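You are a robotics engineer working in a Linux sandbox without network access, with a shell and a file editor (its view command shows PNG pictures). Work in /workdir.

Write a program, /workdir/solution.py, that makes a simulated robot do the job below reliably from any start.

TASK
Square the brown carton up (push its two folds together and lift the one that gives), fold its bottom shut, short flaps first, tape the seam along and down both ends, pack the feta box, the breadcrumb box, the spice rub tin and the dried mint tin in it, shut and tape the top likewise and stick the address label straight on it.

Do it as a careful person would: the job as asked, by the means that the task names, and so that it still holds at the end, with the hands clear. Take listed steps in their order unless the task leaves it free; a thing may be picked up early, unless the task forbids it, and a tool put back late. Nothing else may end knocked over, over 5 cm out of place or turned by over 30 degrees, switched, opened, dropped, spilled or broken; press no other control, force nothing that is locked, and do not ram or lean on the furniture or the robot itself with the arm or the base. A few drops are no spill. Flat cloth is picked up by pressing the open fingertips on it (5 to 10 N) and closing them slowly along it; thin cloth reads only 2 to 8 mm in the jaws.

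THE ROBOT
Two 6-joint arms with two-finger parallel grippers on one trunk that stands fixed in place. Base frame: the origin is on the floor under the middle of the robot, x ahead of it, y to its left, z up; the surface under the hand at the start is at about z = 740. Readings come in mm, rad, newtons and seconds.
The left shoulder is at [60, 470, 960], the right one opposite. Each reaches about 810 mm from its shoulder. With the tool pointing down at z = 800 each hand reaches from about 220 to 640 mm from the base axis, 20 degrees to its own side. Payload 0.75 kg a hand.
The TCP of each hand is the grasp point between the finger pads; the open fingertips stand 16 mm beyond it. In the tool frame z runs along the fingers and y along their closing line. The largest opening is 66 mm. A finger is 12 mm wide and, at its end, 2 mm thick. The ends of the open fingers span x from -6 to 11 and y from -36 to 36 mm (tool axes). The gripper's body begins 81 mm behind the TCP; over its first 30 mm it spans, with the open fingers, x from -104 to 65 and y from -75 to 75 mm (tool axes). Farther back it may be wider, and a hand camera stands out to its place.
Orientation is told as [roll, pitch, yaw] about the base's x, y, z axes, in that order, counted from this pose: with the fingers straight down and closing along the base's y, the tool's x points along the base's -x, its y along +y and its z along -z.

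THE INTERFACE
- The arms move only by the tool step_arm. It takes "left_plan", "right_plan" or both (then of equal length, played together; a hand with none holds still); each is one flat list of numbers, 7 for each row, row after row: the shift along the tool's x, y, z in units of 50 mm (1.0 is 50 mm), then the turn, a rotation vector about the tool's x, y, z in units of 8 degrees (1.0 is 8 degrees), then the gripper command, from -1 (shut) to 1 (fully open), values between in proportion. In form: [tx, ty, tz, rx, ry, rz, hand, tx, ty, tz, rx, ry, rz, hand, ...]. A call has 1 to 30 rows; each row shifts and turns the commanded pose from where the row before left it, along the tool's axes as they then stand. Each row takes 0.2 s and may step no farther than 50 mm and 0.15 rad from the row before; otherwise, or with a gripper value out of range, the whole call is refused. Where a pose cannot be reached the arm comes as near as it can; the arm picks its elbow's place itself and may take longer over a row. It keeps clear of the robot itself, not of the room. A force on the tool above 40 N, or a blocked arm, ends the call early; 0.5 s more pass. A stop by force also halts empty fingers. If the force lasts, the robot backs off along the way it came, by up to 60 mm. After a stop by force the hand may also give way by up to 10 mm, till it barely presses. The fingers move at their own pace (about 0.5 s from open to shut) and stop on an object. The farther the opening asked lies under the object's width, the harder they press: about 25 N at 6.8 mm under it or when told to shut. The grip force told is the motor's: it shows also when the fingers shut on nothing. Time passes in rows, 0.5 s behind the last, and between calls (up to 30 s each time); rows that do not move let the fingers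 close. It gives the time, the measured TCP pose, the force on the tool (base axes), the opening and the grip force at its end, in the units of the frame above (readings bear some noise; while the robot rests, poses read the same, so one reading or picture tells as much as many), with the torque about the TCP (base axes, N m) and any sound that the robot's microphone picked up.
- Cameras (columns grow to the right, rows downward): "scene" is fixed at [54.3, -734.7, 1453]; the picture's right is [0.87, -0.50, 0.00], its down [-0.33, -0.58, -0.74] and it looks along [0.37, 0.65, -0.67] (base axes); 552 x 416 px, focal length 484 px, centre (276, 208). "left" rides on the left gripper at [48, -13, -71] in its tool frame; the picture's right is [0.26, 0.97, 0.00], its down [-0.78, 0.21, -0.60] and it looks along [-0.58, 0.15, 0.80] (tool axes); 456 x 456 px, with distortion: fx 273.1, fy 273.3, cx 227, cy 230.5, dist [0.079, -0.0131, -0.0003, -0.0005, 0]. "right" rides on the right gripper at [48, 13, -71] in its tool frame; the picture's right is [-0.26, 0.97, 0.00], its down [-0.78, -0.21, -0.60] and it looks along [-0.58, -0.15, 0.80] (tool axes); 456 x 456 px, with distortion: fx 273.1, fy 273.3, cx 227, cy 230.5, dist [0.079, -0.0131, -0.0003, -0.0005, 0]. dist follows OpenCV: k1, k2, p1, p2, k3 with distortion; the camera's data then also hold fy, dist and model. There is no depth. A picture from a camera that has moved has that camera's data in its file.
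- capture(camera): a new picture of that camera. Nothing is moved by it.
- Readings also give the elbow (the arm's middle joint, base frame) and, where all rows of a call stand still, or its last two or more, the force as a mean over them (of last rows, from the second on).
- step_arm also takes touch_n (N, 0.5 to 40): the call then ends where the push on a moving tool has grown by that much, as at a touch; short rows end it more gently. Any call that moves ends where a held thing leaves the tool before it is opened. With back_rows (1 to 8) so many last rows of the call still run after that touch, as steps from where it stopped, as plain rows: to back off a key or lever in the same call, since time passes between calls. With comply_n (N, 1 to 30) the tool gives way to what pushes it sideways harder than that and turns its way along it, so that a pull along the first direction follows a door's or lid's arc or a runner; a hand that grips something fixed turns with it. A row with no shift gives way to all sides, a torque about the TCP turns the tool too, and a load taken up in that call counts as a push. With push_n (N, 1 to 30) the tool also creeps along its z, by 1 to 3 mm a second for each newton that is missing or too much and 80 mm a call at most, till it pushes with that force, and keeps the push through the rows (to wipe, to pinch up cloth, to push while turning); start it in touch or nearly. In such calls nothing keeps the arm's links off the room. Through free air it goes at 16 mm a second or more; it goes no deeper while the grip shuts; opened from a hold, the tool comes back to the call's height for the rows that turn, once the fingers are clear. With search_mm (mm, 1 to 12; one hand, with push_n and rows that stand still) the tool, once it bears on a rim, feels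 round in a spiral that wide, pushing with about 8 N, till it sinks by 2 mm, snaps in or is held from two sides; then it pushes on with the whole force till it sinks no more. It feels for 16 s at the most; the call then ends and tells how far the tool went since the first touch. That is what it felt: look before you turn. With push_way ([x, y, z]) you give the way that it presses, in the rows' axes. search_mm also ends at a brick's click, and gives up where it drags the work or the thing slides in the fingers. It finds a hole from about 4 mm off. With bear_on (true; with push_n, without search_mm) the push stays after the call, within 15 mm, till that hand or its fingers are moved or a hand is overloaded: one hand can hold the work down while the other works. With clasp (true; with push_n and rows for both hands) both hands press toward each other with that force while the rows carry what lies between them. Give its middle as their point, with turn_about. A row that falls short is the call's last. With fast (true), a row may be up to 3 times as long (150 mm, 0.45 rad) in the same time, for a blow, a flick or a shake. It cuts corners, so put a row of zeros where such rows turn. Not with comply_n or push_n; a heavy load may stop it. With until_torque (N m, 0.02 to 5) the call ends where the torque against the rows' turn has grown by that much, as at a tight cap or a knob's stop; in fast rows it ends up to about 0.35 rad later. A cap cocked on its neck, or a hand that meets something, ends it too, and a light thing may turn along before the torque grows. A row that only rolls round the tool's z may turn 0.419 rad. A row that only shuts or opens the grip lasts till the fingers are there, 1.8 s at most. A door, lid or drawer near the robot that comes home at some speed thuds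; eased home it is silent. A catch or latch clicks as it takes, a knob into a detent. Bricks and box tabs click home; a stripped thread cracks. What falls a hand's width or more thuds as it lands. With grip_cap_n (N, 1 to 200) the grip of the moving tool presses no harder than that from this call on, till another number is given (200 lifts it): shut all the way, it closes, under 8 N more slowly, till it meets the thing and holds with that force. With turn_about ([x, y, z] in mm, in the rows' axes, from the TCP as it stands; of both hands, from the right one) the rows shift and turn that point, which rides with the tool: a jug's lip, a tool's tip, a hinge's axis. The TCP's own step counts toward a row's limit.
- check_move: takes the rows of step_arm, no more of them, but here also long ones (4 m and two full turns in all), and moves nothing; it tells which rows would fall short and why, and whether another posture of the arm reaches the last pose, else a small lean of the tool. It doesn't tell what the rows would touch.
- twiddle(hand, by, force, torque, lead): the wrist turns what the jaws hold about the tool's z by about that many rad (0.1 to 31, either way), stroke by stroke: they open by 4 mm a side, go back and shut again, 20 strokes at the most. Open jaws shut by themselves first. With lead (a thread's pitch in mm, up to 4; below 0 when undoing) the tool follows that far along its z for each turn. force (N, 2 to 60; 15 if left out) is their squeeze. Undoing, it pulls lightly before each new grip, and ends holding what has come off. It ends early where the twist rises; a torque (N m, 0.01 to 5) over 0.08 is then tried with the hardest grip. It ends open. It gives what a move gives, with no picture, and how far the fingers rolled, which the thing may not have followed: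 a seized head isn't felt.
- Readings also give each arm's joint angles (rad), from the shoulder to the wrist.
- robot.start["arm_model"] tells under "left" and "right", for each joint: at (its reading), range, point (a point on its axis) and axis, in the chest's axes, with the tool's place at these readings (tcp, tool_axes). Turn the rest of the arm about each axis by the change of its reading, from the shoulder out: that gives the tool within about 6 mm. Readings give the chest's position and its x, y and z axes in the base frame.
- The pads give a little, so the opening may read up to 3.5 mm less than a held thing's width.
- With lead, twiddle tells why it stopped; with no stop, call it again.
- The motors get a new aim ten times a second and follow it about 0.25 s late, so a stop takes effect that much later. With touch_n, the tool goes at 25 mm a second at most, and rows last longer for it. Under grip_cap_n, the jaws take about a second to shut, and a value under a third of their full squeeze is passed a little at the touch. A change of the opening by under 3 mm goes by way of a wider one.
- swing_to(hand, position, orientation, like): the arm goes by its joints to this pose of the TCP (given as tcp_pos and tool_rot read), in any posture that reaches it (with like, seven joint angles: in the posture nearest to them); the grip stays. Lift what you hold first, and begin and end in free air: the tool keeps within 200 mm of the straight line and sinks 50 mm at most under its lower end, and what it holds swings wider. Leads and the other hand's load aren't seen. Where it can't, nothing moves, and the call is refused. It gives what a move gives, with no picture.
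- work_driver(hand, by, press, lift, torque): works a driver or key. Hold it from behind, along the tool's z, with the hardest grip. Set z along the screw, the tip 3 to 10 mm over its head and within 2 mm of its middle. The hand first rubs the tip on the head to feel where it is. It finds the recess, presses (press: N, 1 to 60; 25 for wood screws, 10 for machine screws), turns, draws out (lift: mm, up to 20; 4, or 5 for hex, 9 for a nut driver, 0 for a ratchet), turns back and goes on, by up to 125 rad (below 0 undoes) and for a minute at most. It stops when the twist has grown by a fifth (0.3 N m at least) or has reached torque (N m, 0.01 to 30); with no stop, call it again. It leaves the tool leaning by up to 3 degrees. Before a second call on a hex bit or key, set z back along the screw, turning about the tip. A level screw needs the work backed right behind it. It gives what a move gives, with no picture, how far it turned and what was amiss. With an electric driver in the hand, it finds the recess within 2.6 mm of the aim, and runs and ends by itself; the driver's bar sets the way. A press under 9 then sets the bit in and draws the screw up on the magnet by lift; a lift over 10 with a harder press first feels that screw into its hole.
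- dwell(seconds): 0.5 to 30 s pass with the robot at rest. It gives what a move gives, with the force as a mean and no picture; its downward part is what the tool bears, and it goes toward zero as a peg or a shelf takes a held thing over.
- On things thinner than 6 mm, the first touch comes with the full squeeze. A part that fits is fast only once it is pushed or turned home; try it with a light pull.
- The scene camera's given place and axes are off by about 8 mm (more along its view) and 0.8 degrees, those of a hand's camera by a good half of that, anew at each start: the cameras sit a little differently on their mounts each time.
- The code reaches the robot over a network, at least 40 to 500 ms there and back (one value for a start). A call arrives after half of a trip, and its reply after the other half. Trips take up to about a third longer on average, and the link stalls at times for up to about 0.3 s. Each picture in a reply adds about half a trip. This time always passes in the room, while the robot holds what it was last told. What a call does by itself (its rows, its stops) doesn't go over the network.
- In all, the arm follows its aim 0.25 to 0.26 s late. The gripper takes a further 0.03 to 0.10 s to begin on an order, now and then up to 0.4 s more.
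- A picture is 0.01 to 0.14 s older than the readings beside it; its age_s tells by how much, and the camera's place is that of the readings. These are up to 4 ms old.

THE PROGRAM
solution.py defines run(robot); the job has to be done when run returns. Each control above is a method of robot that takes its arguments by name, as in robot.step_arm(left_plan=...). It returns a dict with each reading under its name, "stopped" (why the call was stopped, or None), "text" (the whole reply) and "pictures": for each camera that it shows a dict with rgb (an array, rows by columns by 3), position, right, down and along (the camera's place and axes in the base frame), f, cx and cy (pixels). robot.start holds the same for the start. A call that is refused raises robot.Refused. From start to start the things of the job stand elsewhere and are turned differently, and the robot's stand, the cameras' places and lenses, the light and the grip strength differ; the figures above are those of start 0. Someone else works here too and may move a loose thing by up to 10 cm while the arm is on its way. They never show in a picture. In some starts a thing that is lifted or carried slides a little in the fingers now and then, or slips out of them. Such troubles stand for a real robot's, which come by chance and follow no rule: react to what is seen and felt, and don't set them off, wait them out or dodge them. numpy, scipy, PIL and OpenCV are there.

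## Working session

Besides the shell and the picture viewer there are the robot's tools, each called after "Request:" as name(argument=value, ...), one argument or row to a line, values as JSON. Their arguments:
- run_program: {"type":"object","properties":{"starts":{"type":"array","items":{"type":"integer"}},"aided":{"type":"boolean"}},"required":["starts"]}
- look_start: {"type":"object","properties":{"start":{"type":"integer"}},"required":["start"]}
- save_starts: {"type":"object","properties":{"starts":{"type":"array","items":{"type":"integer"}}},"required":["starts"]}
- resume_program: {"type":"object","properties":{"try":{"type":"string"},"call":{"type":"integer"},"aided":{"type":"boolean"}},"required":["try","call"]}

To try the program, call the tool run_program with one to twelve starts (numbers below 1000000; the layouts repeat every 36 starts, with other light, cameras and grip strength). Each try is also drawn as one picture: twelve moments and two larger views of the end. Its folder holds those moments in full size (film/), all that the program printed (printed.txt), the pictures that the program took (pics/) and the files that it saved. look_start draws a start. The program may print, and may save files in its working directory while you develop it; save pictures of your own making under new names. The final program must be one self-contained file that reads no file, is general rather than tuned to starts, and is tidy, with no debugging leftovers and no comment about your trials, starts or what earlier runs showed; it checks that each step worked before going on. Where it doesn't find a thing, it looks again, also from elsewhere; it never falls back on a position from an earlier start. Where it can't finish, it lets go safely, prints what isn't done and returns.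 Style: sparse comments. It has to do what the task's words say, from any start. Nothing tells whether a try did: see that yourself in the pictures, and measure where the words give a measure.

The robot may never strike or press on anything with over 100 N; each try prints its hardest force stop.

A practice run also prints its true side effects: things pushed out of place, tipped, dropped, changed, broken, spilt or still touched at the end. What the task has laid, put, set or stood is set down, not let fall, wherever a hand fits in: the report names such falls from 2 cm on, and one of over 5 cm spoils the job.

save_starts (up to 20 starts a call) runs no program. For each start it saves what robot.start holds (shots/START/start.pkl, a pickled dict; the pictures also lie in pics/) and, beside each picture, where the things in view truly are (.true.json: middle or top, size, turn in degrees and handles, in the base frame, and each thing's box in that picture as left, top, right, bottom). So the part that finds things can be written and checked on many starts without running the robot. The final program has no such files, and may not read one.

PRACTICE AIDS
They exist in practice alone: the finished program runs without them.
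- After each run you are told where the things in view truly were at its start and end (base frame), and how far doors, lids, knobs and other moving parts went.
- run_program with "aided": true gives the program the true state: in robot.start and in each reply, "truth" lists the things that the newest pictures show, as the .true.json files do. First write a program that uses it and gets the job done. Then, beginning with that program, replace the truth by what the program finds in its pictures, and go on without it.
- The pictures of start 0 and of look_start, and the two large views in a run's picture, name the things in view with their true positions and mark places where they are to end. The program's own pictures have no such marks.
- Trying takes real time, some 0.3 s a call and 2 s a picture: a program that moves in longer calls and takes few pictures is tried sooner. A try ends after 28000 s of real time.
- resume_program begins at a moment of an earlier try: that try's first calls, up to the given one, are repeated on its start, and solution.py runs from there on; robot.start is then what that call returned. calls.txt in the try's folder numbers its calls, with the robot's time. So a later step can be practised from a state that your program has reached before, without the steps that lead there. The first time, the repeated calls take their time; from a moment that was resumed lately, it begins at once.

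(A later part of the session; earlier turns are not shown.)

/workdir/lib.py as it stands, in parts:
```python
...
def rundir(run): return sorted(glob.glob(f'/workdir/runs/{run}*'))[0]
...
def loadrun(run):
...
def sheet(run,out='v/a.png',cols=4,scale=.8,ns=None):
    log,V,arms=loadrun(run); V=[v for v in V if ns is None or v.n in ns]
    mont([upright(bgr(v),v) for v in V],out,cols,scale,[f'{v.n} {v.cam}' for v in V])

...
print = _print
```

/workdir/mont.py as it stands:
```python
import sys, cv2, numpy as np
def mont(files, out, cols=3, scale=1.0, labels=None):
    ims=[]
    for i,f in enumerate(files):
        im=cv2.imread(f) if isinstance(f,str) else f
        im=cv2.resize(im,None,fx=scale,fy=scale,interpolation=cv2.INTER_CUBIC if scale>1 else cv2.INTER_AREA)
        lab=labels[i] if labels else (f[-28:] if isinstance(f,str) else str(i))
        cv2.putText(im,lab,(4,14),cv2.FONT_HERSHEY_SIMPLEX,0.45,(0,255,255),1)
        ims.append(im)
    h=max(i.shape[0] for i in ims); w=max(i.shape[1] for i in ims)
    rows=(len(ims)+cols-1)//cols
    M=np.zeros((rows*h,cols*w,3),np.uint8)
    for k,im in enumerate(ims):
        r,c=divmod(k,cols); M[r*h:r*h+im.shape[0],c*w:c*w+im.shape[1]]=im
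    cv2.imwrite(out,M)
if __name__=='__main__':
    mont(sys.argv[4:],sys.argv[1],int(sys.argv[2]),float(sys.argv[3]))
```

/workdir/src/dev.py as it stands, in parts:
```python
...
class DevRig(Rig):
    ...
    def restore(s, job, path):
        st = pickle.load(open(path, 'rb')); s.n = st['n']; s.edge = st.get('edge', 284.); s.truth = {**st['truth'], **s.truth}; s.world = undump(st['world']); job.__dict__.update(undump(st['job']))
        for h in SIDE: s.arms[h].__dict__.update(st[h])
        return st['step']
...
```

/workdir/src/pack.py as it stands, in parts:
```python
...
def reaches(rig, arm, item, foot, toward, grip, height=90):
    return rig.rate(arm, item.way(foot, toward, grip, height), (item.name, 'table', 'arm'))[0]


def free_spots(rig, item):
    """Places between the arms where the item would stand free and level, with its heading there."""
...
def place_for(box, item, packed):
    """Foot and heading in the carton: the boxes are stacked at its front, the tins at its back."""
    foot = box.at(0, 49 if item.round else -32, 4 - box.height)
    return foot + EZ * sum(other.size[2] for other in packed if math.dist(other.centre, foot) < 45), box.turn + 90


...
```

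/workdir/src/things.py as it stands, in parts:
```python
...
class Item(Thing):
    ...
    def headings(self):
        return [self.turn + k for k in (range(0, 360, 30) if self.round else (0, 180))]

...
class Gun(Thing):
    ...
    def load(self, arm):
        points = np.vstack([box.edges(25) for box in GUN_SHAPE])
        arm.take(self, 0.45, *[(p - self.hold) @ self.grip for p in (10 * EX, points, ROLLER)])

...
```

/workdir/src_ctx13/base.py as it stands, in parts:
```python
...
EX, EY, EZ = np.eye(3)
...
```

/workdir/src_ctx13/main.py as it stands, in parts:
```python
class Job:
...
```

```bash
cd /workdir; mkdir -p src_ctx14; cp src/*.py src_ctx14/; cat harness.py; cat lib.py | head -80; cat x_room.py; cat mk.sh; cat lg.py
```

```text
"""Kinematic run over layouts: harness.py FIRST LAST layouts... [-v]"""
exec(open('/workdir/lib.py').read())
import io, warnings, contextlib as cl; warnings.simplefilter("ignore")
LAY=pickle.load(open('/workdir/lay0.pkl','rb')); verbose='-v' in sys.argv
start=pickle.load(open('/workdir/shots/0/start.pkl','rb'))
def stack():
    f=sys._getframe(1); S={}
    while f: S.setdefault(f.f_code.co_name,f); f=f.f_back
    return S
class Fake:
    Refused=type('Refused',(Exception,),{}); start=start; rows=0; held={}
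    def reply(s):
        o=dict(start); o['stopped']=None; S=stack(); o['heard']='snap' if 'draw_tape' in S and rig.right.push@rig.right.push==0 else 'rip'; o['time_s']=s.rows*.2
        for h,a in rig.arms.items():
            q=a.goal-a.offset+A([0,.03,0,0,0,0])*(h=='right' and 'roll' in S and 'draw_tape' in S and 'x' in S['draw_tape'].f_locals); o[h+'_joint angles']=np.insert(q,2,0).tolist(); p,R=chain(h,q)[:2]
            if 'fingers' in S and S['fingers'].f_locals['arm'] is a: s.held[h]=21 if 'take_gun' in S else S['pick_up'].f_locals['item'].size[1]-1 if 'pick_up' in S else 0
            if a.grip>-.99: s.held[h]=0
            o[h+'_tcp_pos']=p.tolist(); o[h+'_tool_rot']=Rot.from_matrix(R@DOWN).as_euler('xyz').tolist(); o[h+'_opening']=max(33*(a.grip+1),s.held.get(h,0))
        return o
    def step_arm(s,**k): s.rows+=max(len(v)//7 for n,v in k.items() if n.endswith('plan'))+4; return s.reply()
    def swing_to(s,**k): s.rows+=6; return s.reply()
    def dwell(s,seconds): s.rows+=5*seconds; return s.reply()
SKIP=('play','go','both','settle','travel','fingers','point_camera','lookouts','choose','<listcomp>','withdraw','stack','who','check','inspect','locate','__exit__')
def who(): return [n for n in stack() if n not in SKIP][0]
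class HRig(Rig):
    def look(s,arm): s.robot.rows+=3; s.pics+=1; return 1
    def choose(s,arm,options,but=('carton','table','arm'),enough=12.):
        o,q=Rig.choose(s,arm,options,but,enough); sc=s.rate(arm,options[o],but)[0]
        if verbose: print('   pick',who(),arm.hand,round(sc),o,np.degrees(q).round())
        if sc<float(os.environ.get("SC",5)): s.notes.append(f'{who()}:{arm.hand[0]}={sc:.0f}')
        return o,q
    def play(s,plans,rest=0):
        n=max(map(len,plans.values())); worst={}; w=who(); S=stack()
        skip={'carton'}|{f.f_locals[k].name for f in S.values() for k in ('item','gun','label') if f.f_code.co_name in ('pick_up','set_down','take_gun','reach_gun','lay_gun_down','take_label') and k in f.f_locals}|{'flaps'}
        for i in sorted({*range(0,n,3),n-1}):
            B={}
            for a in s.arms.values():
                q,g=plans[a][min(i,len(plans[a])-1)][:2] if a in plans else (a.goal,a.grip); B[a.hand]=arm_shape(a,q,g)
                if a not in plans: continue
                P=B[a.hand][1][:-len(a.held)] if 0 else B[a.hand][1]
                D={k:clearance(P,b) for k,b in s.world.items() if k not in skip and not (a.load and w in ('set_down','pick_up'))}; D['lim']=a.ease(q)+2*('travel' in S)*9; D['deck']=clearance(arm_shape(a,q,1.)[1],[DECK])
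                for k,d in D.items(): worst[a.hand[0]+':'+k[:6]]=min(worst.get(a.hand[0]+':'+k[:6],1e3),round(d))
            worst['hands']=min(worst.get('hands',1e3),round(clearance(B['left'][1],B['right'][0])))
        for k,d in worst.items():
            if d<(1 if 'lim' in k else 4): s.bad[w+':'+k]=min(s.bad.get(w+':'+k,99),d)
        return Rig.play(s,plans,rest)
def calibrate(rig):
    rig.swing_to(rig.left,PARKED); rig.swing_to(rig.right,np.radians(SURVEY['right'][-1])); rig.robot.rows+=200; return []
def find(self,views,reach): return (L.pop(self.name) if self.name in L else self.pose),1.
for C in (Sleeve,Carton,Item,Gun,Label): C.find=find
Sleeve.gauge=Carton.gauge=lambda s,v:1.
table_edge=lambda v: float(os.environ.get("EDGE",0)) or (284. if s in (13,17,30) else 232.)
gun_error=lambda *a:(0,0); shows_tape=lambda *a:True
def leaflet_boxes(views):
    p=L.get('leaflet',(L['foot'],-280,0)); return [span((0,10),(-215,215),(0,330)).moved(A([*p[:2],TABLE]),rot(EZ,p[2])@rot(EY,36))]
_drag,_os=drag,open_sleeve
def drag(rig,sleeve,goal,ways): rig.notes.append(f'drag{len(ways)}{(goal.pose-sleeve.pose).round().astype(int)}'); _drag(rig,sleeve,goal,ways)
def open_sleeve(rig,sleeve,plan,offset): rig.notes.append(f'{plan[0][:2]}/{plan[1]}>{plan[2].at(-198,0,0)[:2].round().astype(int)}{plan[3][:2]}'.replace(', ',',')); _os(rig,sleeve,plan,offset)
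_lg=lay_gun_down
def lay_gun_down(rig,gun,pose): _lg(rig,gun,pose)
if os.environ.get('X'): exec(open('/workdir/'+os.environ['X']).read())
args=[int(a) for a in sys.argv[1:] if a!='-v']
for s in args[2:]:
    L=dict(LAY[s]); robot=Fake(); rig=HRig(robot); rig.notes=[]; rig.bad={}; rig.pics=0; job=Job(rig); t0=time.time(); out=io.StringIO()
    try:
        with cl.redirect_stdout(sys.stdout if verbose else out):
            for k,(name,step) in enumerate(job.steps()):
                if k<args[1]: step()
                if k<args[0]: rig.notes,rig.bad=[],{}
            if args[1]>9: job.clear_hands()
        res='ok'
    except Failed as e: res=f'FAILED {e}'
    except Exception: traceback.print_exc(limit=-3); res='EXC'
    print(s,res,f't={robot.rows*.2:.0f} p={rig.pics} cpu={time.time()-t0:.0f}',*rig.notes,*[f'{k}={d}' for k,d in rig.bad.items()],*set(out.getvalue().splitlines()),flush=True)
import os, pickle, sys
for f in 'base cam body rig calib see things square carry fold tape pack label main dev'.split():
    if os.path.exists(f'/workdir/src/{f}.py'): exec(compile(open(f'/workdir/src/{f}.py').read(),f'/workdir/src/{f}.py','exec'))
from mont import mont
np.set_printoptions(suppress=True, linewidth=170, precision=2)
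import glob
def rundir(run): return sorted(glob.glob(f'/workdir/runs/{run}*'))[0]
def mkarm(d):
    a=Arm.__new__(Arm); a.stand=np.zeros(3); a.tip=TIP; a.__dict__.update(d); return a
def loadrun(run):
    L=pickle.load(open(rundir(run)+'/log.pkl','rb')); V=[]; last=L['log'][-1][4]
    arms={h:mkarm(last[h]) for h in SIDE}; files=sorted(glob.glob(rundir(run)+'/pics/*.png'),key=lambda f:int(os.path.basename(f).split('_')[0])); files=[f for f in files if '/000_' not in f][-len(L['views']):]
    for e in L['views']:
        v=View.__new__(View); v.__dict__.update(e['view']); v.n=e['n']; v.rgb=e['view']['rgb'] if 'rgb' in e['view'] else cv2.imread(files[len(V)])[...,::-1].copy(); v.who=e.get('who'); v.cam=e['cam']; v.truth={t['name']:t for t in e['truth'] or []}; v.arms={h:mkarm(e['arms'][h]) for h in SIDE}
        for h in SIDE: v.arms[h].offset=arms[h].offset; v.arms[h].stand=arms[h].stand
        if v.cam!='scene': v.arm=arms[v.cam]; v.p,v.R=v.arm.camera(v.shot)
        V.append(v)
    return L['log'],V,arms
def bgr(v): return cv2.cvtColor(v.rgb,cv2.COLOR_RGB2BGR)
def draw(im,v,P,col=(0,255,0),closed=True,k=1):
    P=A(P,float); Q=np.vstack([np.linspace(a,b,8) for a,b in zip(P,np.roll(P,-1,0))][:None if closed else -1])
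    if (((Q-v.p)@v.R[:,2])<10).any(): return
    cv2.polylines(im,[(((v.project(Q)+.5)*k-.5)*16).astype(np.int32)],False,col,1,cv2.LINE_AA,4)
def outline(t):
    s=A(t['size']); c=A(t['centre'])
    if 'tin' in t['name']: a=np.linspace(0,2*np.pi,24); P=np.column_stack([np.cos(a)*s[0]/2,np.sin(a)*s[0]/2,np.full(24,s[2]/2)])
    else: P=A([[-1,-1,1],[1,-1,1],[1,1,1],[-1,1,1]])*s/2
    return P@rot(EZ,t['yaw']).T+c
def flat_outline(T):
    t=T['brown carton']; return A([[-115,-131,10],[275,-131,10],[275,131,10],[-115,131,10]])@rot(EZ,t['yaw']).T+t['centre']
def upright(im,v): return im if v.cam=='scene' else cv2.rotate(im,cv2.ROTATE_180)
def sheet(run,out='v/a.png',cols=4,scale=.8,ns=None):
    log,V,arms=loadrun(run); V=[v for v in V if ns is None or v.n in ns]
    mont([upright(bgr(v),v) for v in V],out,cols,scale,[f'{v.n} {v.cam}' for v in V])

def zoom(run,point,ns=None,out='v/a.png',cols=4,k=3,w=60,h=45,cam='scene'):
    log,V,arms=loadrun(run); ims=[]; names=[]
    for v in V:
        if v.cam==cam and (ns is None or v.n in ns):
            u=v.project(point).astype(int); im=np.pad(bgr(v),((200,200),(200,200),(0,0)))[u[1]+200-h:u[1]+200+h,u[0]+200-w:u[0]+200+w]
            ims.append(cv2.resize(im,None,fx=k,fy=k,interpolation=cv2.INTER_CUBIC)); names.append(str(v.n))
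    mont(ims,out,cols,1,names)
def true_sleeve(v, last={}):
    T=v.truth; t=T.get('brown carton')
    if t: return A([*(A(t['centre'])+79*heading(t['yaw']))[:2],t['yaw']])
def over(v,lines,pose,col=(0,255,0),im=None):
    im=bgr(v) if im is None else im
    for l in placed_at(A(lines,float),pose): draw(im,v,l,col,False)
    return im
print = _print
_pa=pack_all; _sl=slide; dice=np.random.default_rng(int(sys.argv[3])+int(os.environ.get('SEED',0)))
def slide(rig,item,shift): _sl(rig,item,shift); item.place(item.pose+shift); rig.notes.append(f'slide {item.name[:4]}{shift[:2].round()}')
def pack_all(rig,box,goods):
    it=goods[dice.integers(4)] if dice.random()<.3 else goods[dice.integers(2)]; p=it.pose.copy(); best=None
    for _ in range(400):
        d=heading(dice.uniform(0,360))*dice.uniform(25,100); it.place(p+d+[0,0,dice.uniform(-10,10)*(dice.random()<.3)]); P=it.boxes()[0].edges()
        c=clearance(P,rig.obstacles(it.name,'board'))
        if 2<c<12 and floor_at(rig,it.centre)==BOARD and P[:,0].min()>240: break
    else: it.place(p); d*=0
    rig.world[it.name]=it.boxes(); rig.notes.append(f'moved {it.name[:4]}{d[:2].round()} c={c:.0f}'); _pa(rig,box,goods)
#!/bin/bash
cd /workdir; for f in base cam body rig calib see things square carry fold tape pack label main $2; do cat src/$f.py; echo; echo; done > solution.py
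[ "$1" = final ] || { cat src/dev.py >> solution.py; echo -e "$1" >> solution.py; }
python3 -m py_compile solution.py
import sys; from lib import *
log,V,arms=loadrun(sys.argv[1]); lo,hi=int(sys.argv[2]),int(sys.argv[3])
for n,name,kw,o,A_,*who in log:
    if lo<=n<=hi and 'left_tcp_pos' in o:
        s=f"{n} {who[0][0][:9] if who and who[0] else name[:4]} {len(kw.get('left_plan',kw.get('right_plan',[])))//7} t={o['time_s']:.0f}"
        for h in SIDE:
            a=mkarm(A_[h]); p,R=a.pose; s+=f" | {(p+R@MID).round()} e{(p-a.target[0]).round()} F{a.force.round()} {a.opening:.0f}"
        print(s.replace('. ',' ').replace('.]',']'),o.get('heard') or '')
```

```bash
cd /workdir; cat src/carry.py; cat src/label.py; cat src/body.py
```

```text
CLASP = {'bottom': -70, 'top': -23}


def clasp_and_turn(rig, path, lift, squeeze, across, skew=0.0):
    """Carries the carton by its end walls along (middle of the hold, turn, roll, left hand's dip, right hand's tilt)."""
    left, right = rig.left, rig.right

    def left_stop(frame, option, gap=0.0, force=squeeze):
        middle, turn, roll, dip, _ = frame
        e = heading(turn)
        R = rot(EZ, option[1]) @ rot(np.cross(EZ, e), dip * option[2]) @ rot(e, roll + option[0]) @ lean(90, e)
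        return at(middle - e * (118.5 + gap + 5 * abs(R[:, 0] @ e)) - rot(e, roll) @ EZ * skew, R, SHUT, e * force, MID)

    def right_stop(frame, option, gap=0.0, force=squeeze):
        middle, turn, roll, _, tilt = frame
        e = heading(turn)
        R = rot(e, roll + across) @ lean(90 - tilt, -e, option)
        return at(middle + e * (118.5 + gap + 5 * abs(R[:, 0] @ e)), R, grip_for(62), -e * force, MID)

    def above(frame, by):
        return (frame[0] + EZ * by, *frame[1:])

    keys = [path[0], above(path[0], lift[0]), *path[1:-1], above(path[-1], lift[1]), above(path[-1], 10)]
    frames = [tuple(x + (y - x) * t for x, y in zip(a, b)) for a, b in zip(keys, keys[1:])
              for t in np.linspace(0, 1, 2 + int(max(abs(b[1] - a[1]), abs(b[2] - a[2])) / 9))[1:]]
    picks = {}
    lefts = [(r, yaw, k) for yaw in (0, -15, -25, 15, -35) for k in (1, 0.6) for r in (0, 90, 180, -90, -120, -150, 150, 60)]
    for arm, stop, options in ((left, left_stop, lefts), (right, right_stop, (0, 180))):
        ways = {o: [stop(above(path[0], 50), o, 30, 0), stop(path[0], o, 15, 0), *[stop(f, o) for f in frames],
                    stop(path[-1], o, 25, 0)] for o in options}
        picks[arm], q = rig.choose(arm, ways, ('carton', 'arm'))
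        rig.travel(arm, q, ways[picks[arm]][0].grip)

    def pair(frame, gap=0.0, force=squeeze):
        return left_stop(frame, picks[left], gap, force), right_stop(frame, picks[right], gap, force)

    rig.both([pair(path[0], 15, 0)], 20)
    rig.settle(left, right, tolerance=2.5)
    rig.both([pair(path[0], 0, 2), pair(path[0])], 5)
    rig.both([pair(f) for f in frames], 15)
    with contextlib.suppress(Stopped):
        rig.both([pair(path[-1], 0, squeeze * 0.7), pair(above(path[-1], -2), 0, 4)], 4)
    rig.both([pair(path[-1], 14, 0)], 4)
    rig.both([pair(above(path[-1], 30), 35, 0)])


def work_place(rig):
    places = [(394 - 0.3 * k, -215 - k, -52 + k / 20) for k in range(0, 71, 10)]
    return max(places, key=lambda pose: min(14, room_for(rig, Carton(pose, 'top', 90, 90))))


def stand_up(rig, sleeve):
    """Sets the squared carton on its top flaps, bottom up."""
    for _ in range(3):
        box = Carton(work_place(rig), 'bottom')
        start, end = sleeve.at(-79, 0, 113.5), box.at(0, 30, -46.5)
        middle = (start + end) / 2 * [1, 1, 0] + EZ * (TABLE + 205)
        with recovering(rig):
            path = [(start, sleeve.turn, 0, 24, 10), (middle, (sleeve.turn + box.turn) / 2, -50, 0, 15), (end, box.turn, -90, 10, 26)]
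            clasp_and_turn(rig, path, (70, 30), 12, 90, 6)
        if inspect(rig, box, sleeve)[0] is box:
            return box
        if sleeve.angle < SQUARE:
            square_up(rig, sleeve)
    raise Failed('the carton does not stand up')


def centre_up(rig, box):
    """Puts the carton back where the hands can work on it, if it has been shifted."""
    for dip, tilt in ((20, 26), (32, 38), (8, 14), (40, 50), (20, 26)):
        if math.dist(box.pose[:2], box.home[:2]) < 32 and abs(box.turn - box.home[2]) < 12:
            return
        path = [(Carton(pose, box.side).at(0, 0, CLASP[box.side]), pose[2], 0, dip, tilt) for pose in (box.pose, box.home)]
        with recovering(rig):
            clasp_and_turn(rig, path, (10, 10), 15, 0)
            box.place(box.home)
        inspect(rig, box)


def turn_over(rig, box):
    for _ in range(3):
        goal = Carton(work_place(rig), 'top')
        start, end = box.at(0, 0, CLASP['bottom']), goal.at(0, 0, CLASP['top'])
        middle = (start + end) / 2 * [1, 1, 0] + EZ * (TABLE + 210)
        with recovering(rig):
            clasp_and_turn(rig, [(start, box.turn, 0, 20, 26), (middle, -70, 90, 0, 0), (end, goal.turn, 180, 20, -26)], (70, 90), 15, 0)
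        if inspect(rig, goal, box)[0] is goal:
            return goal
    raise Failed('the carton is not turned over')
def peeling_way(label, skew, tilt, roll):
    R = lean(tilt, heading(label.turn + skew), roll)
    points = (-30, 25, 32), (-15, -2, 32), (16, -2, 32), (14, 15, 0), (10, 45, 0), (10, 80, 0), (0, 120, 0)
    return [at(label.at(x - 57, 0, label.height + z), R, grip_for(opening), tip=MID) for x, z, opening in points]


def laying_way(box, skew, roll, tilt, off):
    """The far end of the label goes down first; the last three stops let go of it."""
    R = lean(tilt, heading(box.turn + skew), roll)
    arc = [(57 - math.sqrt(97 ** 2 - z * z), z, 0) for z in (52, 40, 28, 16, 6)]
    points = (-24, 110, 0), (-24, 70, 0), *arc, (-41, 8, 10), (-75, 10, 10), (-130, 45, 10)
    return [at(box.at(x, off, LID + z), R, grip_for(opening), tip=MID) for x, z, opening in points]


def label_plan(rig, box, label):
    """How the left hand peels the label off, and how it then lays it on one long flap, beside the seam."""
    best, rig.world['carton'] = (-2.0, None), box.block(LID - 16)
    for skew, tilt, roll in itertools.product((0, -8, -16, -24, 8, -32), (72, 64), (90, -90)):
        limit = min(10, rig.rate(rig.left, peeling_way(label, skew, tilt, roll), (label.name, 'arm'))[0])
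        for laying in itertools.product([skew], [roll], (72, 66), (-36, 36)):
            score = min(limit, rig.rate(rig.left, laying_way(box, *laying), ('arm',))[0]) if limit > best[0] else limit
            best = max(best, (score, ((skew, tilt, roll), laying)), key=lambda pair: pair[0])
    rig.world['carton'] = box.boxes()
    if not best[1]:
        raise NoRoom('the label is out of reach')
    return best[1]


def take_label(rig, label, peeling):
    """Pinches the end that stands out of the feeder."""
    left, way = rig.left, peeling_way(label, *peeling)
    rig.travel(left, rig.choose(left, {0: way}, (label.name, 'arm'))[1], way[0].grip)
    for stop, speed in zip(way[1:3], (15, 8)):
        rig.go(left, stop, speed=speed)
        rig.settle(left)
    rig.fingers(left, 0)
    left.take(label, 0.0, SLACK, span((-40, 40), (-55, 55), (15, 100)).edges(25))
    rig.go(left, *way[3:], speed=6)


def lay_label(rig, box, laying):
    """The right hand pats the label down while the left lets go, then wipes it flat."""
    left, right, way = rig.left, rig.right, laying_way(box, *laying)

    def over(x, z, opening=42, force=0):
        return at(box.at(x, laying[-1], LID + z), lean(18, -box.e), grip_for(opening), -EZ * force, UNDER)

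    def pats(*places):
        return [over(x, z, force=9 * (z == 0)) for x in places for z in (11, 0, 0, 0, 11)]

    def wipe(x):
        return over(0, 15, 0), over(0, 0, 0, 6), over(x, 0, 0, 5), over(x, 15, 0)

    rig.travel(left, rig.choose(left, {0: way})[1], speed=24)
    for stops, speed in ((way[1:2], 12), (way[2:-3], 5)):
        rig.go(left, *stops, speed=speed)
        rig.settle(left, tolerance=1.5)
    left.unload()
    rig.travel(right, rig.choose(right, {0: [over(40, 40), over(48, 0), over(-52, 0)]})[1], grip_for(42))
    rig.settle(right, tolerance=2.0)
    rig.go(right, *pats(12, 30, 48, -2)[:-1], speed=8)
    rig.go(left, way[-3], rest=2)
    rig.go(left, *way[-2:], speed=6)
    rig.travel(left, PARKED, but=['carton'])
    rig.go(right, over(-2, 11), *pats(-19, -36, -52), *wipe(50), *wipe(-52), over(-52, 60, 0), speed=9)


def stick_label(rig, box, label):
    for _ in range(3):
        with recovering(rig):
            if not rig.left.load:
                centre_up(rig, box)
                rig.travel(rig.right, PARKED)
                locate(rig, label)
                rig.travel(rig.right, PARKED)
                peeling, laying = label_plan(rig, box, label)
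                take_label(rig, label, peeling)
            locate(rig, box)
            lay_label(rig, box, laying)
        if not rig.left.load:
            views = inspect(rig, box)[1]
            stuck = Label(box.pose, box.height + LID)
            if stuck.sight(views, 90):
                if abs(stuck.turn - box.turn) > 8:
                    raise Failed('the label is not straight')
                return
    raise Failed('the label is not on the carton')
class Box:
    def __init__(self, centre, axes, size):
        self.centre, self.axes, self.half = A(centre, float), axes, A(size, float) / 2
        self.reach = np.abs(axes) @ self.half

    def distance(self, points):
        d = np.abs((points - self.centre) @ self.axes) - self.half
        return np.linalg.norm(np.maximum(d, 0), axis=-1) + np.minimum(d.max(-1), 0)

    def moved(self, p, R):
        return Box(p + R @ self.centre, R @ self.axes, self.half * 2)

    def edges(self, step=14.0):
        lines = [np.linspace(-h, h, 2 + int(2 * h / step)) for h in self.half]
        grid = np.stack(np.meshgrid(*lines), -1).reshape(-1, 3)
        return self.centre + grid[(np.abs(grid) > self.half - 1e-6).sum(1) >= 2] @ self.axes.T


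def span(x, y, z):
    ends = A([x, y, z], float)
    return Box(ends.mean(1), np.eye(3), np.abs(ends[:, 1] - ends[:, 0]))


@functools.lru_cache(None)
def hand_shape(hand, opening):
    """The hand as boxes in the tool's axes, and points on them."""
    s, g = SIDE[hand], opening / 2
    boxes = [span((-24, 24), (-75, 75), (-100, -73)), span((-38, 15), (-22, 22), (-133, -100)),
             span((-110, -62), (-22, 22), (-138, -96)), span((-62, -38), (-10, 10), (-133, -117)),
             span((24, 62), (5 * s, 21 * s), (-92, -65)), span((-36, 36), (-36, 36), (-230, -133))]
    for k in (-1, 1):
        boxes += [span(x, (k * g, k * (g + thick)), z) for x, thick, z in (
            ((-2, 10), 4, (5, 15.5)), ((-6, 13), 9, (-7, 5)), ((-14, 16), 15, (-20, -7)),
            ((-22, 22), 20, (-35, -20)), ((-26, 27), 23, (-73, -35)))]
    return boxes, np.vstack([box.edges() for box in boxes])


def arm_shape(arm, q, grip):
    """Hand and forearm as boxes in the base frame, and points on them."""
    p, R, joints, axes = chain(arm.hand, q)
    boxes, points = hand_shape(arm.hand, round(33 * (grip + 1)))
    fore = Box((joints[2] + joints[3]) / 2 + arm.stand, tool_axes(axes[3], y=axes[1]), (60, 60, FORE + 40))
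    return [box.moved(p + arm.stand, R) for box in boxes] + [fore], np.vstack([p + arm.stand + np.vstack([points, arm.held]) @ R.T, fore.edges(25)])


def clearance(points, boxes):
    least, low, high = 60.0, points.min(0), points.max(0)
    for box in boxes:
        if np.maximum(low - box.centre - box.reach, box.centre - box.reach - high).max() < max(least, 0):
            least = min(least, float(box.distance(points).min()))
    return least
```

```bash
cd /workdir; python3 lg.py 069_start142 250 272; sed -n '/D5@/,$p' runs/069_start142/notes.txt | head -50; python3 -c "
from lib import *
log,V,arms=loadrun('069_start142'); print([(v.n,v.cam) for v in V if 240<v.n<290])
sheet('069_start142',ns=[v.n for v in V if 252<v.n<275][:8])"
```

```text
250 inspect 8 t=546 | [ 294  -41 1108] e[1 1 2] F[ 2 -4 -2] 66 | [ 282 -282 1149] e[-3  1 -0] F[ 1  0 -2] 66 
254 pack 6 t=549 | [ 294  -40 1109] e[1 2 4] F[ 0  1 -4] 66 | [ 358 -388 1081] e[-3 -0  0] F[ 0 -1  5] 66 
255 pick_up 11 t=552 | [318 152 856] e[ 1 -1 -0] F[ 6 -8 -2] 66 | [ 358 -388 1080] e[-3  0 -1] F[-1 -0  2] 66 
257 pick_up 4 t=554 | [317 154 804] e[1 1 1] F[ 1 -2  3] 66 | [ 358 -388 1080] e[-3  0 -1] F[-1  0  1] 66 
258 pick_up 1 t=554 | [316 154 801] e[-0  1 -1] F[ 3 -1  4] 66 | [ 358 -388 1080] e[-3  0 -1] F[-0 -0  1] 66 
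259 pick_up 1 t=555 | [315 155 802] e[-1  1 -1] F[-4  8  1] 66 | [ 358 -388 1080] e[-3  0 -1] F[-1 -1  0] 66 
260 pick_up 1 t=556 | [315 153 803] e[-1 -0  0] F[-6  8 -0] 66 | [ 358 -388 1080] e[-3  0 -1] F[-1 -0  0] 66 
262 pick_up 4 t=557 | [315 150 767] e[-1 -3  0] F[ 2 -2  4] 66 | [ 358 -388 1080] e[-3  0 -1] F[-2 -1  2] 66 
263 pick_up 2 t=559 | [315 151 767] e[-1 -3  0] F[-2  2  5] 52 | [ 358 -388 1079] e[-3  0 -2] F[-1 -1  1] 66 
264 pick_up 4 t=560 | [314 152 834] e[-3 -1 -3] F[-1  1 -7] 52 | [ 358 -388 1079] e[-3  0 -2] F[-2  1  2] 66 
265 set_down 8 t=563 | [282 -25 820] e[0 0 0] F[  7 -15  -2] 0 | [ 358 -389 1079] e[0 0 0] F[-0 -1 -0] 66 
267 withdraw 8 t=565 | [283 -27 953] e[ 0 -0 28] F[-2  1 -5] 66 | [ 358 -389 1079] e[0 0 0] F[-1 -0 -0] 66 
268 locate 9 t=567 | [ 258  132 1003] e[ 1  4 22] F[ 5 -9  3] 66 | [ 358 -389 1079] e[0 0 0] F[-0 -1 -0] 66 
269 locate 0 t=568 | [257 129 980] e[ 0  1 -1] F[-2  6 -2] 66 | [ 358 -389 1079] e[0 0 0] F[-0 -1  0] 66 
271 inspect 6 t=570 | [258 129 980] e[ 1  0 -1] F[-2  5 -0] 66 | [ 277 -285 1155] e[-3 -0  6] F[ 2  2 -5] 66 
272 inspect 0 t=571 | [258 129 980] e[ 1  0 -1] F[-2  4 -0] 66 | [ 278 -286 1153] e[-2 -1  4] F[1 1 4] 66 
D5@253/546s
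256 see feta box 1 1.00 [320. 154.   7.] mv=2 err=-2,-1,1.1
261 see feta box 1 0.97 [320. 154.   7.] mv=1 err=-2,-2,0.8
265 STOP ['set_down']
Trouble: stopped in row 8 (left hand): the held thing left the tool; the commanded pose is now the measured one
265 back_off
270 see feta box 1 0.84 [331.  53.   3.] mv=33 err=10,-21,-1.0
275 see carton 2 0.36 [ 389. -219.  -53.] mv=0 err=0,-2,0.7 [0.0, 0.0] [-51.0, -60.0] -51 -54 0 0
278 see spice rub tin 1 0.92 [429. 167.   0.] mv=2 err=-2,1,0.0
283 see spice rub tin 1 0.90 [430. 166.   0.] mv=1 err=-1,-0,0.0
296 see spice rub tin 1 0.83 [275. -42.  60.] mv=2 err=-1,0,0.0
301 see spice rub tin 1 0.76 [275. -43.  60.] mv=1 err=-1,-0,0.0
318 see spice rub tin 1 0.85 [ 429. -192.   37.] mv=3 err=4,0,-0.0
321 see dried mint tin 1 0.91 [440.  70.   0.] mv=1 err=-1,-0,0.0
326 see dried mint tin 1 0.88 [440.  70.   0.] mv=1 err=-1,0,0.0
338 see dried mint tin 1 0.84 [275. -46.  60.] mv=1 err=-0,-2,0.0
343 see dried mint tin 1 0.77 [275. -45.  60.] mv=1 err=-0,-1,0.0
357 see dried mint tin 1 0.85 [ 429. -191.   37.] mv=2 err=2,-0,-0.0
359 see feta box 1 0.84 [328.  55.   4.] mv=5 err=7,-19,0.1
361 MISS breadcrumb box 1 -0.26 [330.  58.   6.] mv=105 err=-2,-1,0.0
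363 MISS breadcrumb box 2 -0.07 [330.  58.   6.] mv=105 err=-2,-1,0.0
365 MISS breadcrumb box 3 -0.12 [330.  58.   6.] mv=105 err=-2,-1,0.0
367 MISS breadcrumb box 4 -0.13 [330.  58.   6.] mv=105 err=-2,-1,0.0
369 MISS breadcrumb box 5 -0.12 [330.  58.   6.] mv=105 err=-2,-1,0.0
371 MISS breadcrumb box 6 -0.14 [330.  58.   6.] mv=105 err=-2,-1,0.0
373 MISS breadcrumb box 7 -0.13 [330.  58.   6.] mv=105 err=-2,-1,0.0
375 MISS breadcrumb box 8 -0.11 [330.  58.   6.] mv=105 err=-2,-1,0.0
375 FAILED the breadcrumb box is not in sight ['fill', 'pack_all', 'make_room', 'locate']
375 back_off
[(251, 'left'), (252, 'right'), (253, 'scene'), (256, 'left'), (261, 'left'), (266, 'scene'), (270, 'left'), (274, 'left'), (275, 'right'), (278, 'left'), (283, 'left')]
```

View /workdir/v/a.png

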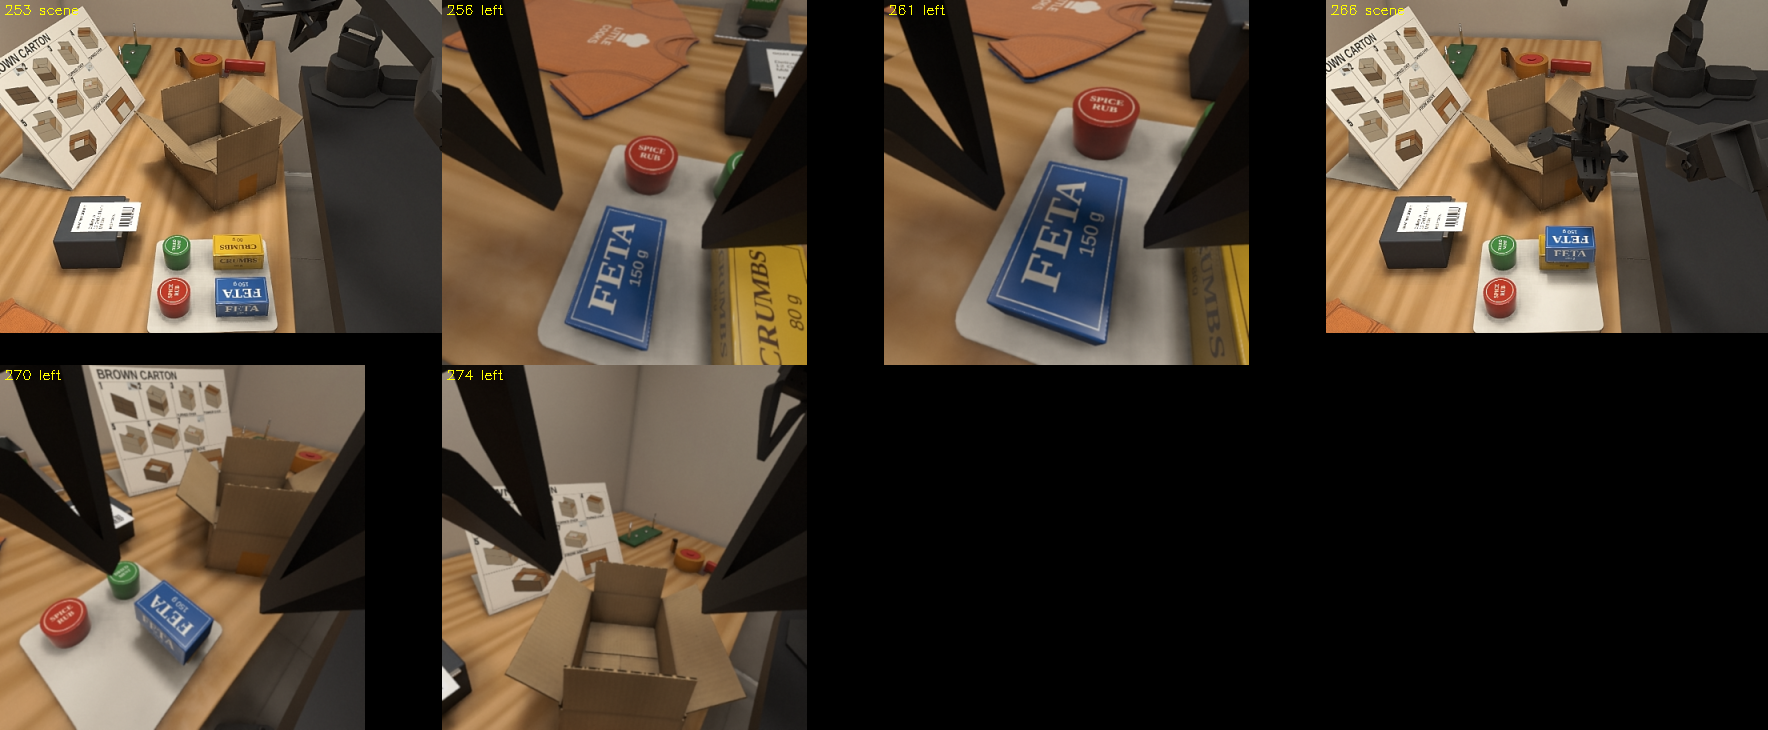

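```bash
cd /workdir; cat > t_spot.py <<'EOF'
from lib import *
import time
start=pickle.load(open('/workdir/shots/0/start.pkl','rb'))
class F: start=start
def state(run,k=6):
    rig=DevRig(F); job=Job(rig); rig.restore(job,rundir(run)+f'/ck_{k}.pkl'); return rig,job
if __name__=='__main__':
    rig,job=state('069_start138'); box=job.box; print(box.pose,box.long,box.short,rig.edge,[(g.name,g.pose) for g in job.goods], rig.world['board'][0].centre)
    feta,bread,a,b=job.goods
    for g in (feta,a,b): rig.world[g.name]=[]
    foot,toward=place_for(box,bread,[])
    options=[(k, d) for d in (0, 12, 20, 26) for k in (0, 8, 15)]
    print([(round(reaches(rig,rig.right,bread,foot+EZ*36,toward,g,60)),g) for g in options])
    print([(k,[round(reaches(rig,rig.left,bread,bread.foot,h,(k,0))) for h in bread.headings()]) for k in (0,15,-15,30,-30)])
    S=free_spots(rig,bread); print(len(S))
    for h,spot in S:
        r=[[round(reaches(rig,rig.right,bread,spot,h+e,g)) for e in (0,180)] for g in ((0,0),(0,12),(8,12),(15,12),(15,0))]
        l=[[round(reaches(rig,rig.left,bread,spot,h+e,(k,0),70)) for e in (0,180)] for k in (0,15,-15,30)]
        if max(map(max,r))>0 and max(map(max,l))>0: print(h,spot,r,l)
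EOF
python3 t_spot.py
```

```text
[ 389.62 -213.88  -53.6 ] [-51.0, -60.0] [0.0, 0.0] 286.0 [('feta box', array([485.94,  87.53,   6.38])), ('breadcrumb box', array([475.16, 183.14,   6.75])), ('spice rub tin', array([376.5,  74.5,   0. ])), ('dried mint tin', array([365.25, 170.25,   0.  ]))] [425.71 128.85 744.  ]
[(20, (0, 0)), (8, (8, 0)), (-1, (15, 0)), (28, (0, 12)), (15, (8, 12)), (4, (15, 12)), (33, (0, 20)), (20, (8, 20)), (10, (15, 20)), (37, (0, 26)), (24, (8, 26)), (13, (15, 26))]
[(0, [22, 22]), (15, [20, 19]), (-15, [19, 23]), (30, [20, 6]), (-30, [6, 24])]
48
45 [366.  60. 748.] [[-99, -99], [-99, -99], [-99, -99], [11, -99], [15, -99]] [[22, 22], [20, 20], [23, 23], [18, 20]]
90 [366.  60. 748.] [[-99, -99], [-99, -99], [-99, -99], [10, -99], [13, -99]] [[22, 21], [16, 20], [23, 1], [2, 20]]
0 [366.  60. 748.] [[-99, -99], [-99, -99], [-99, -99], [-2, -99], [6, -99]] [[22, 22], [20, 19], [19, 23], [20, 8]]
45 [366.  75. 748.] [[-99, -99], [-99, -99], [-99, -99], [7, -99], [11, -99]] [[22, 22], [20, 20], [23, 23], [20, 20]]
90 [366.  75. 748.] [[-99, -99], [-99, -99], [-99, -99], [2, -99], [9, -99]] [[22, 22], [19, 20], [23, 6], [7, 20]]
45 [366.  90. 748.] [[-99, -99], [-99, -99], [-99, -99], [-99, -99], [5, -99]] [[22, 22], [20, 20], [23, 23], [20, 20]]
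0 [316. -30. 740.] [[-2, -2], [-2, 5], [-2, -2], [3, -1], [10, -2]] [[-2, -2], [10, -2], [-2, 10], [16, -99]]
45 [401.  60. 748.] [[-99, -99], [-99, -99], [-99, -99], [1, -99], [9, -99]] [[20, 20], [15, 20], [21, 15], [12, 19]]
90 [401.  60. 748.] [[-99, -99], [-99, -99], [-99, -99], [-99, -99], [7, -99]] [[22, 8], [11, 20], [23, -2], [-99, 20]]
135 [316. -30. 740.] [[8, 0], [14, -2], [8, -2], [-1, 0], [-1, 0]] [[9, 0], [-99, 0], [14, -99], [-99, 15]]
135 [316. -45. 740.] [[-1, -2], [8, -2], [-2, -2], [-1, -1], [-2, 0]] [[0, -2], [-99, 0], [15, -99], [-99, 11]]
```

```bash
cd /workdir; ls runs/*/ck_7.pkl | wc -l; grep -H -B1 -A3 "left the tool\|has left the hand" runs/0[56]*/notes.txt | grep -v back_off | cut -c1-170 | sed 's#runs/##; s#/notes.txt##' | head -90
```

```text
31
065_start26-164 see tape gun 1 0.88 [ 430. -734.   -5.] mv=2 err=1,-4,-0.4
065_start26:Trouble: the load has left the hand
065_start26-170 STOP ['withdraw']
065_start26-174 see tape gun 1 0.92 [ 426. -735.   -4.] mv=6 err=0,-0,-0.2
--
065_start26-284 STOP ['set_down']
065_start26:Trouble: stopped in row 3 (left hand): the held thing left the tool; the commanded pose is now the measured one
065_start26-288 see feta box 1 0.87 [392.  69.  -4.] mv=4 err=3,-3,-0.5
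065_start26-293 see carton 2 0.38 [ 385. -222.  -53.] mv=1 err=1,-2,0.2 [0.0, 0.0] [-51.0, -60.0] -52 -56 0 0
--
068_start92-464 STOP ['aim_gun']
068_start92:Trouble: stopped in row 10 (right hand): the held thing left the tool; the commanded pose is now the measured one
068_start92-469 see tape gun 1 0.89 [ 449. -723.    4.] mv=24 err=6,4,1.1
068_start92-474 see carton 2 0.27 [ 385. -217.  -53.] mv=3 err=0,2,0.9 [90.0, 90.0] [54.0, 54.0] 53 52 88 88
--
069_start130-266 STOP ['pick_up']
069_start130:Trouble: stopped in row 4 (left hand): the held thing left the tool; the commanded pose is now the measured one
069_start130-270 see feta box 1 0.97 [326. 254.   4.] mv=2 err=4,0,0.1
069_start130-275 see carton 2 0.35 [ 387. -216.  -54.] mv=0 err=6,1,0.9 [0.0, 0.0] [-51.0, -60.0] -50 -55 0 0
--
069_start142-265 STOP ['set_down']
069_start142:Trouble: stopped in row 8 (left hand): the held thing left the tool; the commanded pose is now the measured one
069_start142-270 see feta box 1 0.84 [331.  53.   3.] mv=33 err=10,-21,-1.0
069_start142-275 see carton 2 0.36 [ 389. -219.  -53.] mv=0 err=0,-2,0.7 [0.0, 0.0] [-51.0, -60.0] -51 -54 0 0
```

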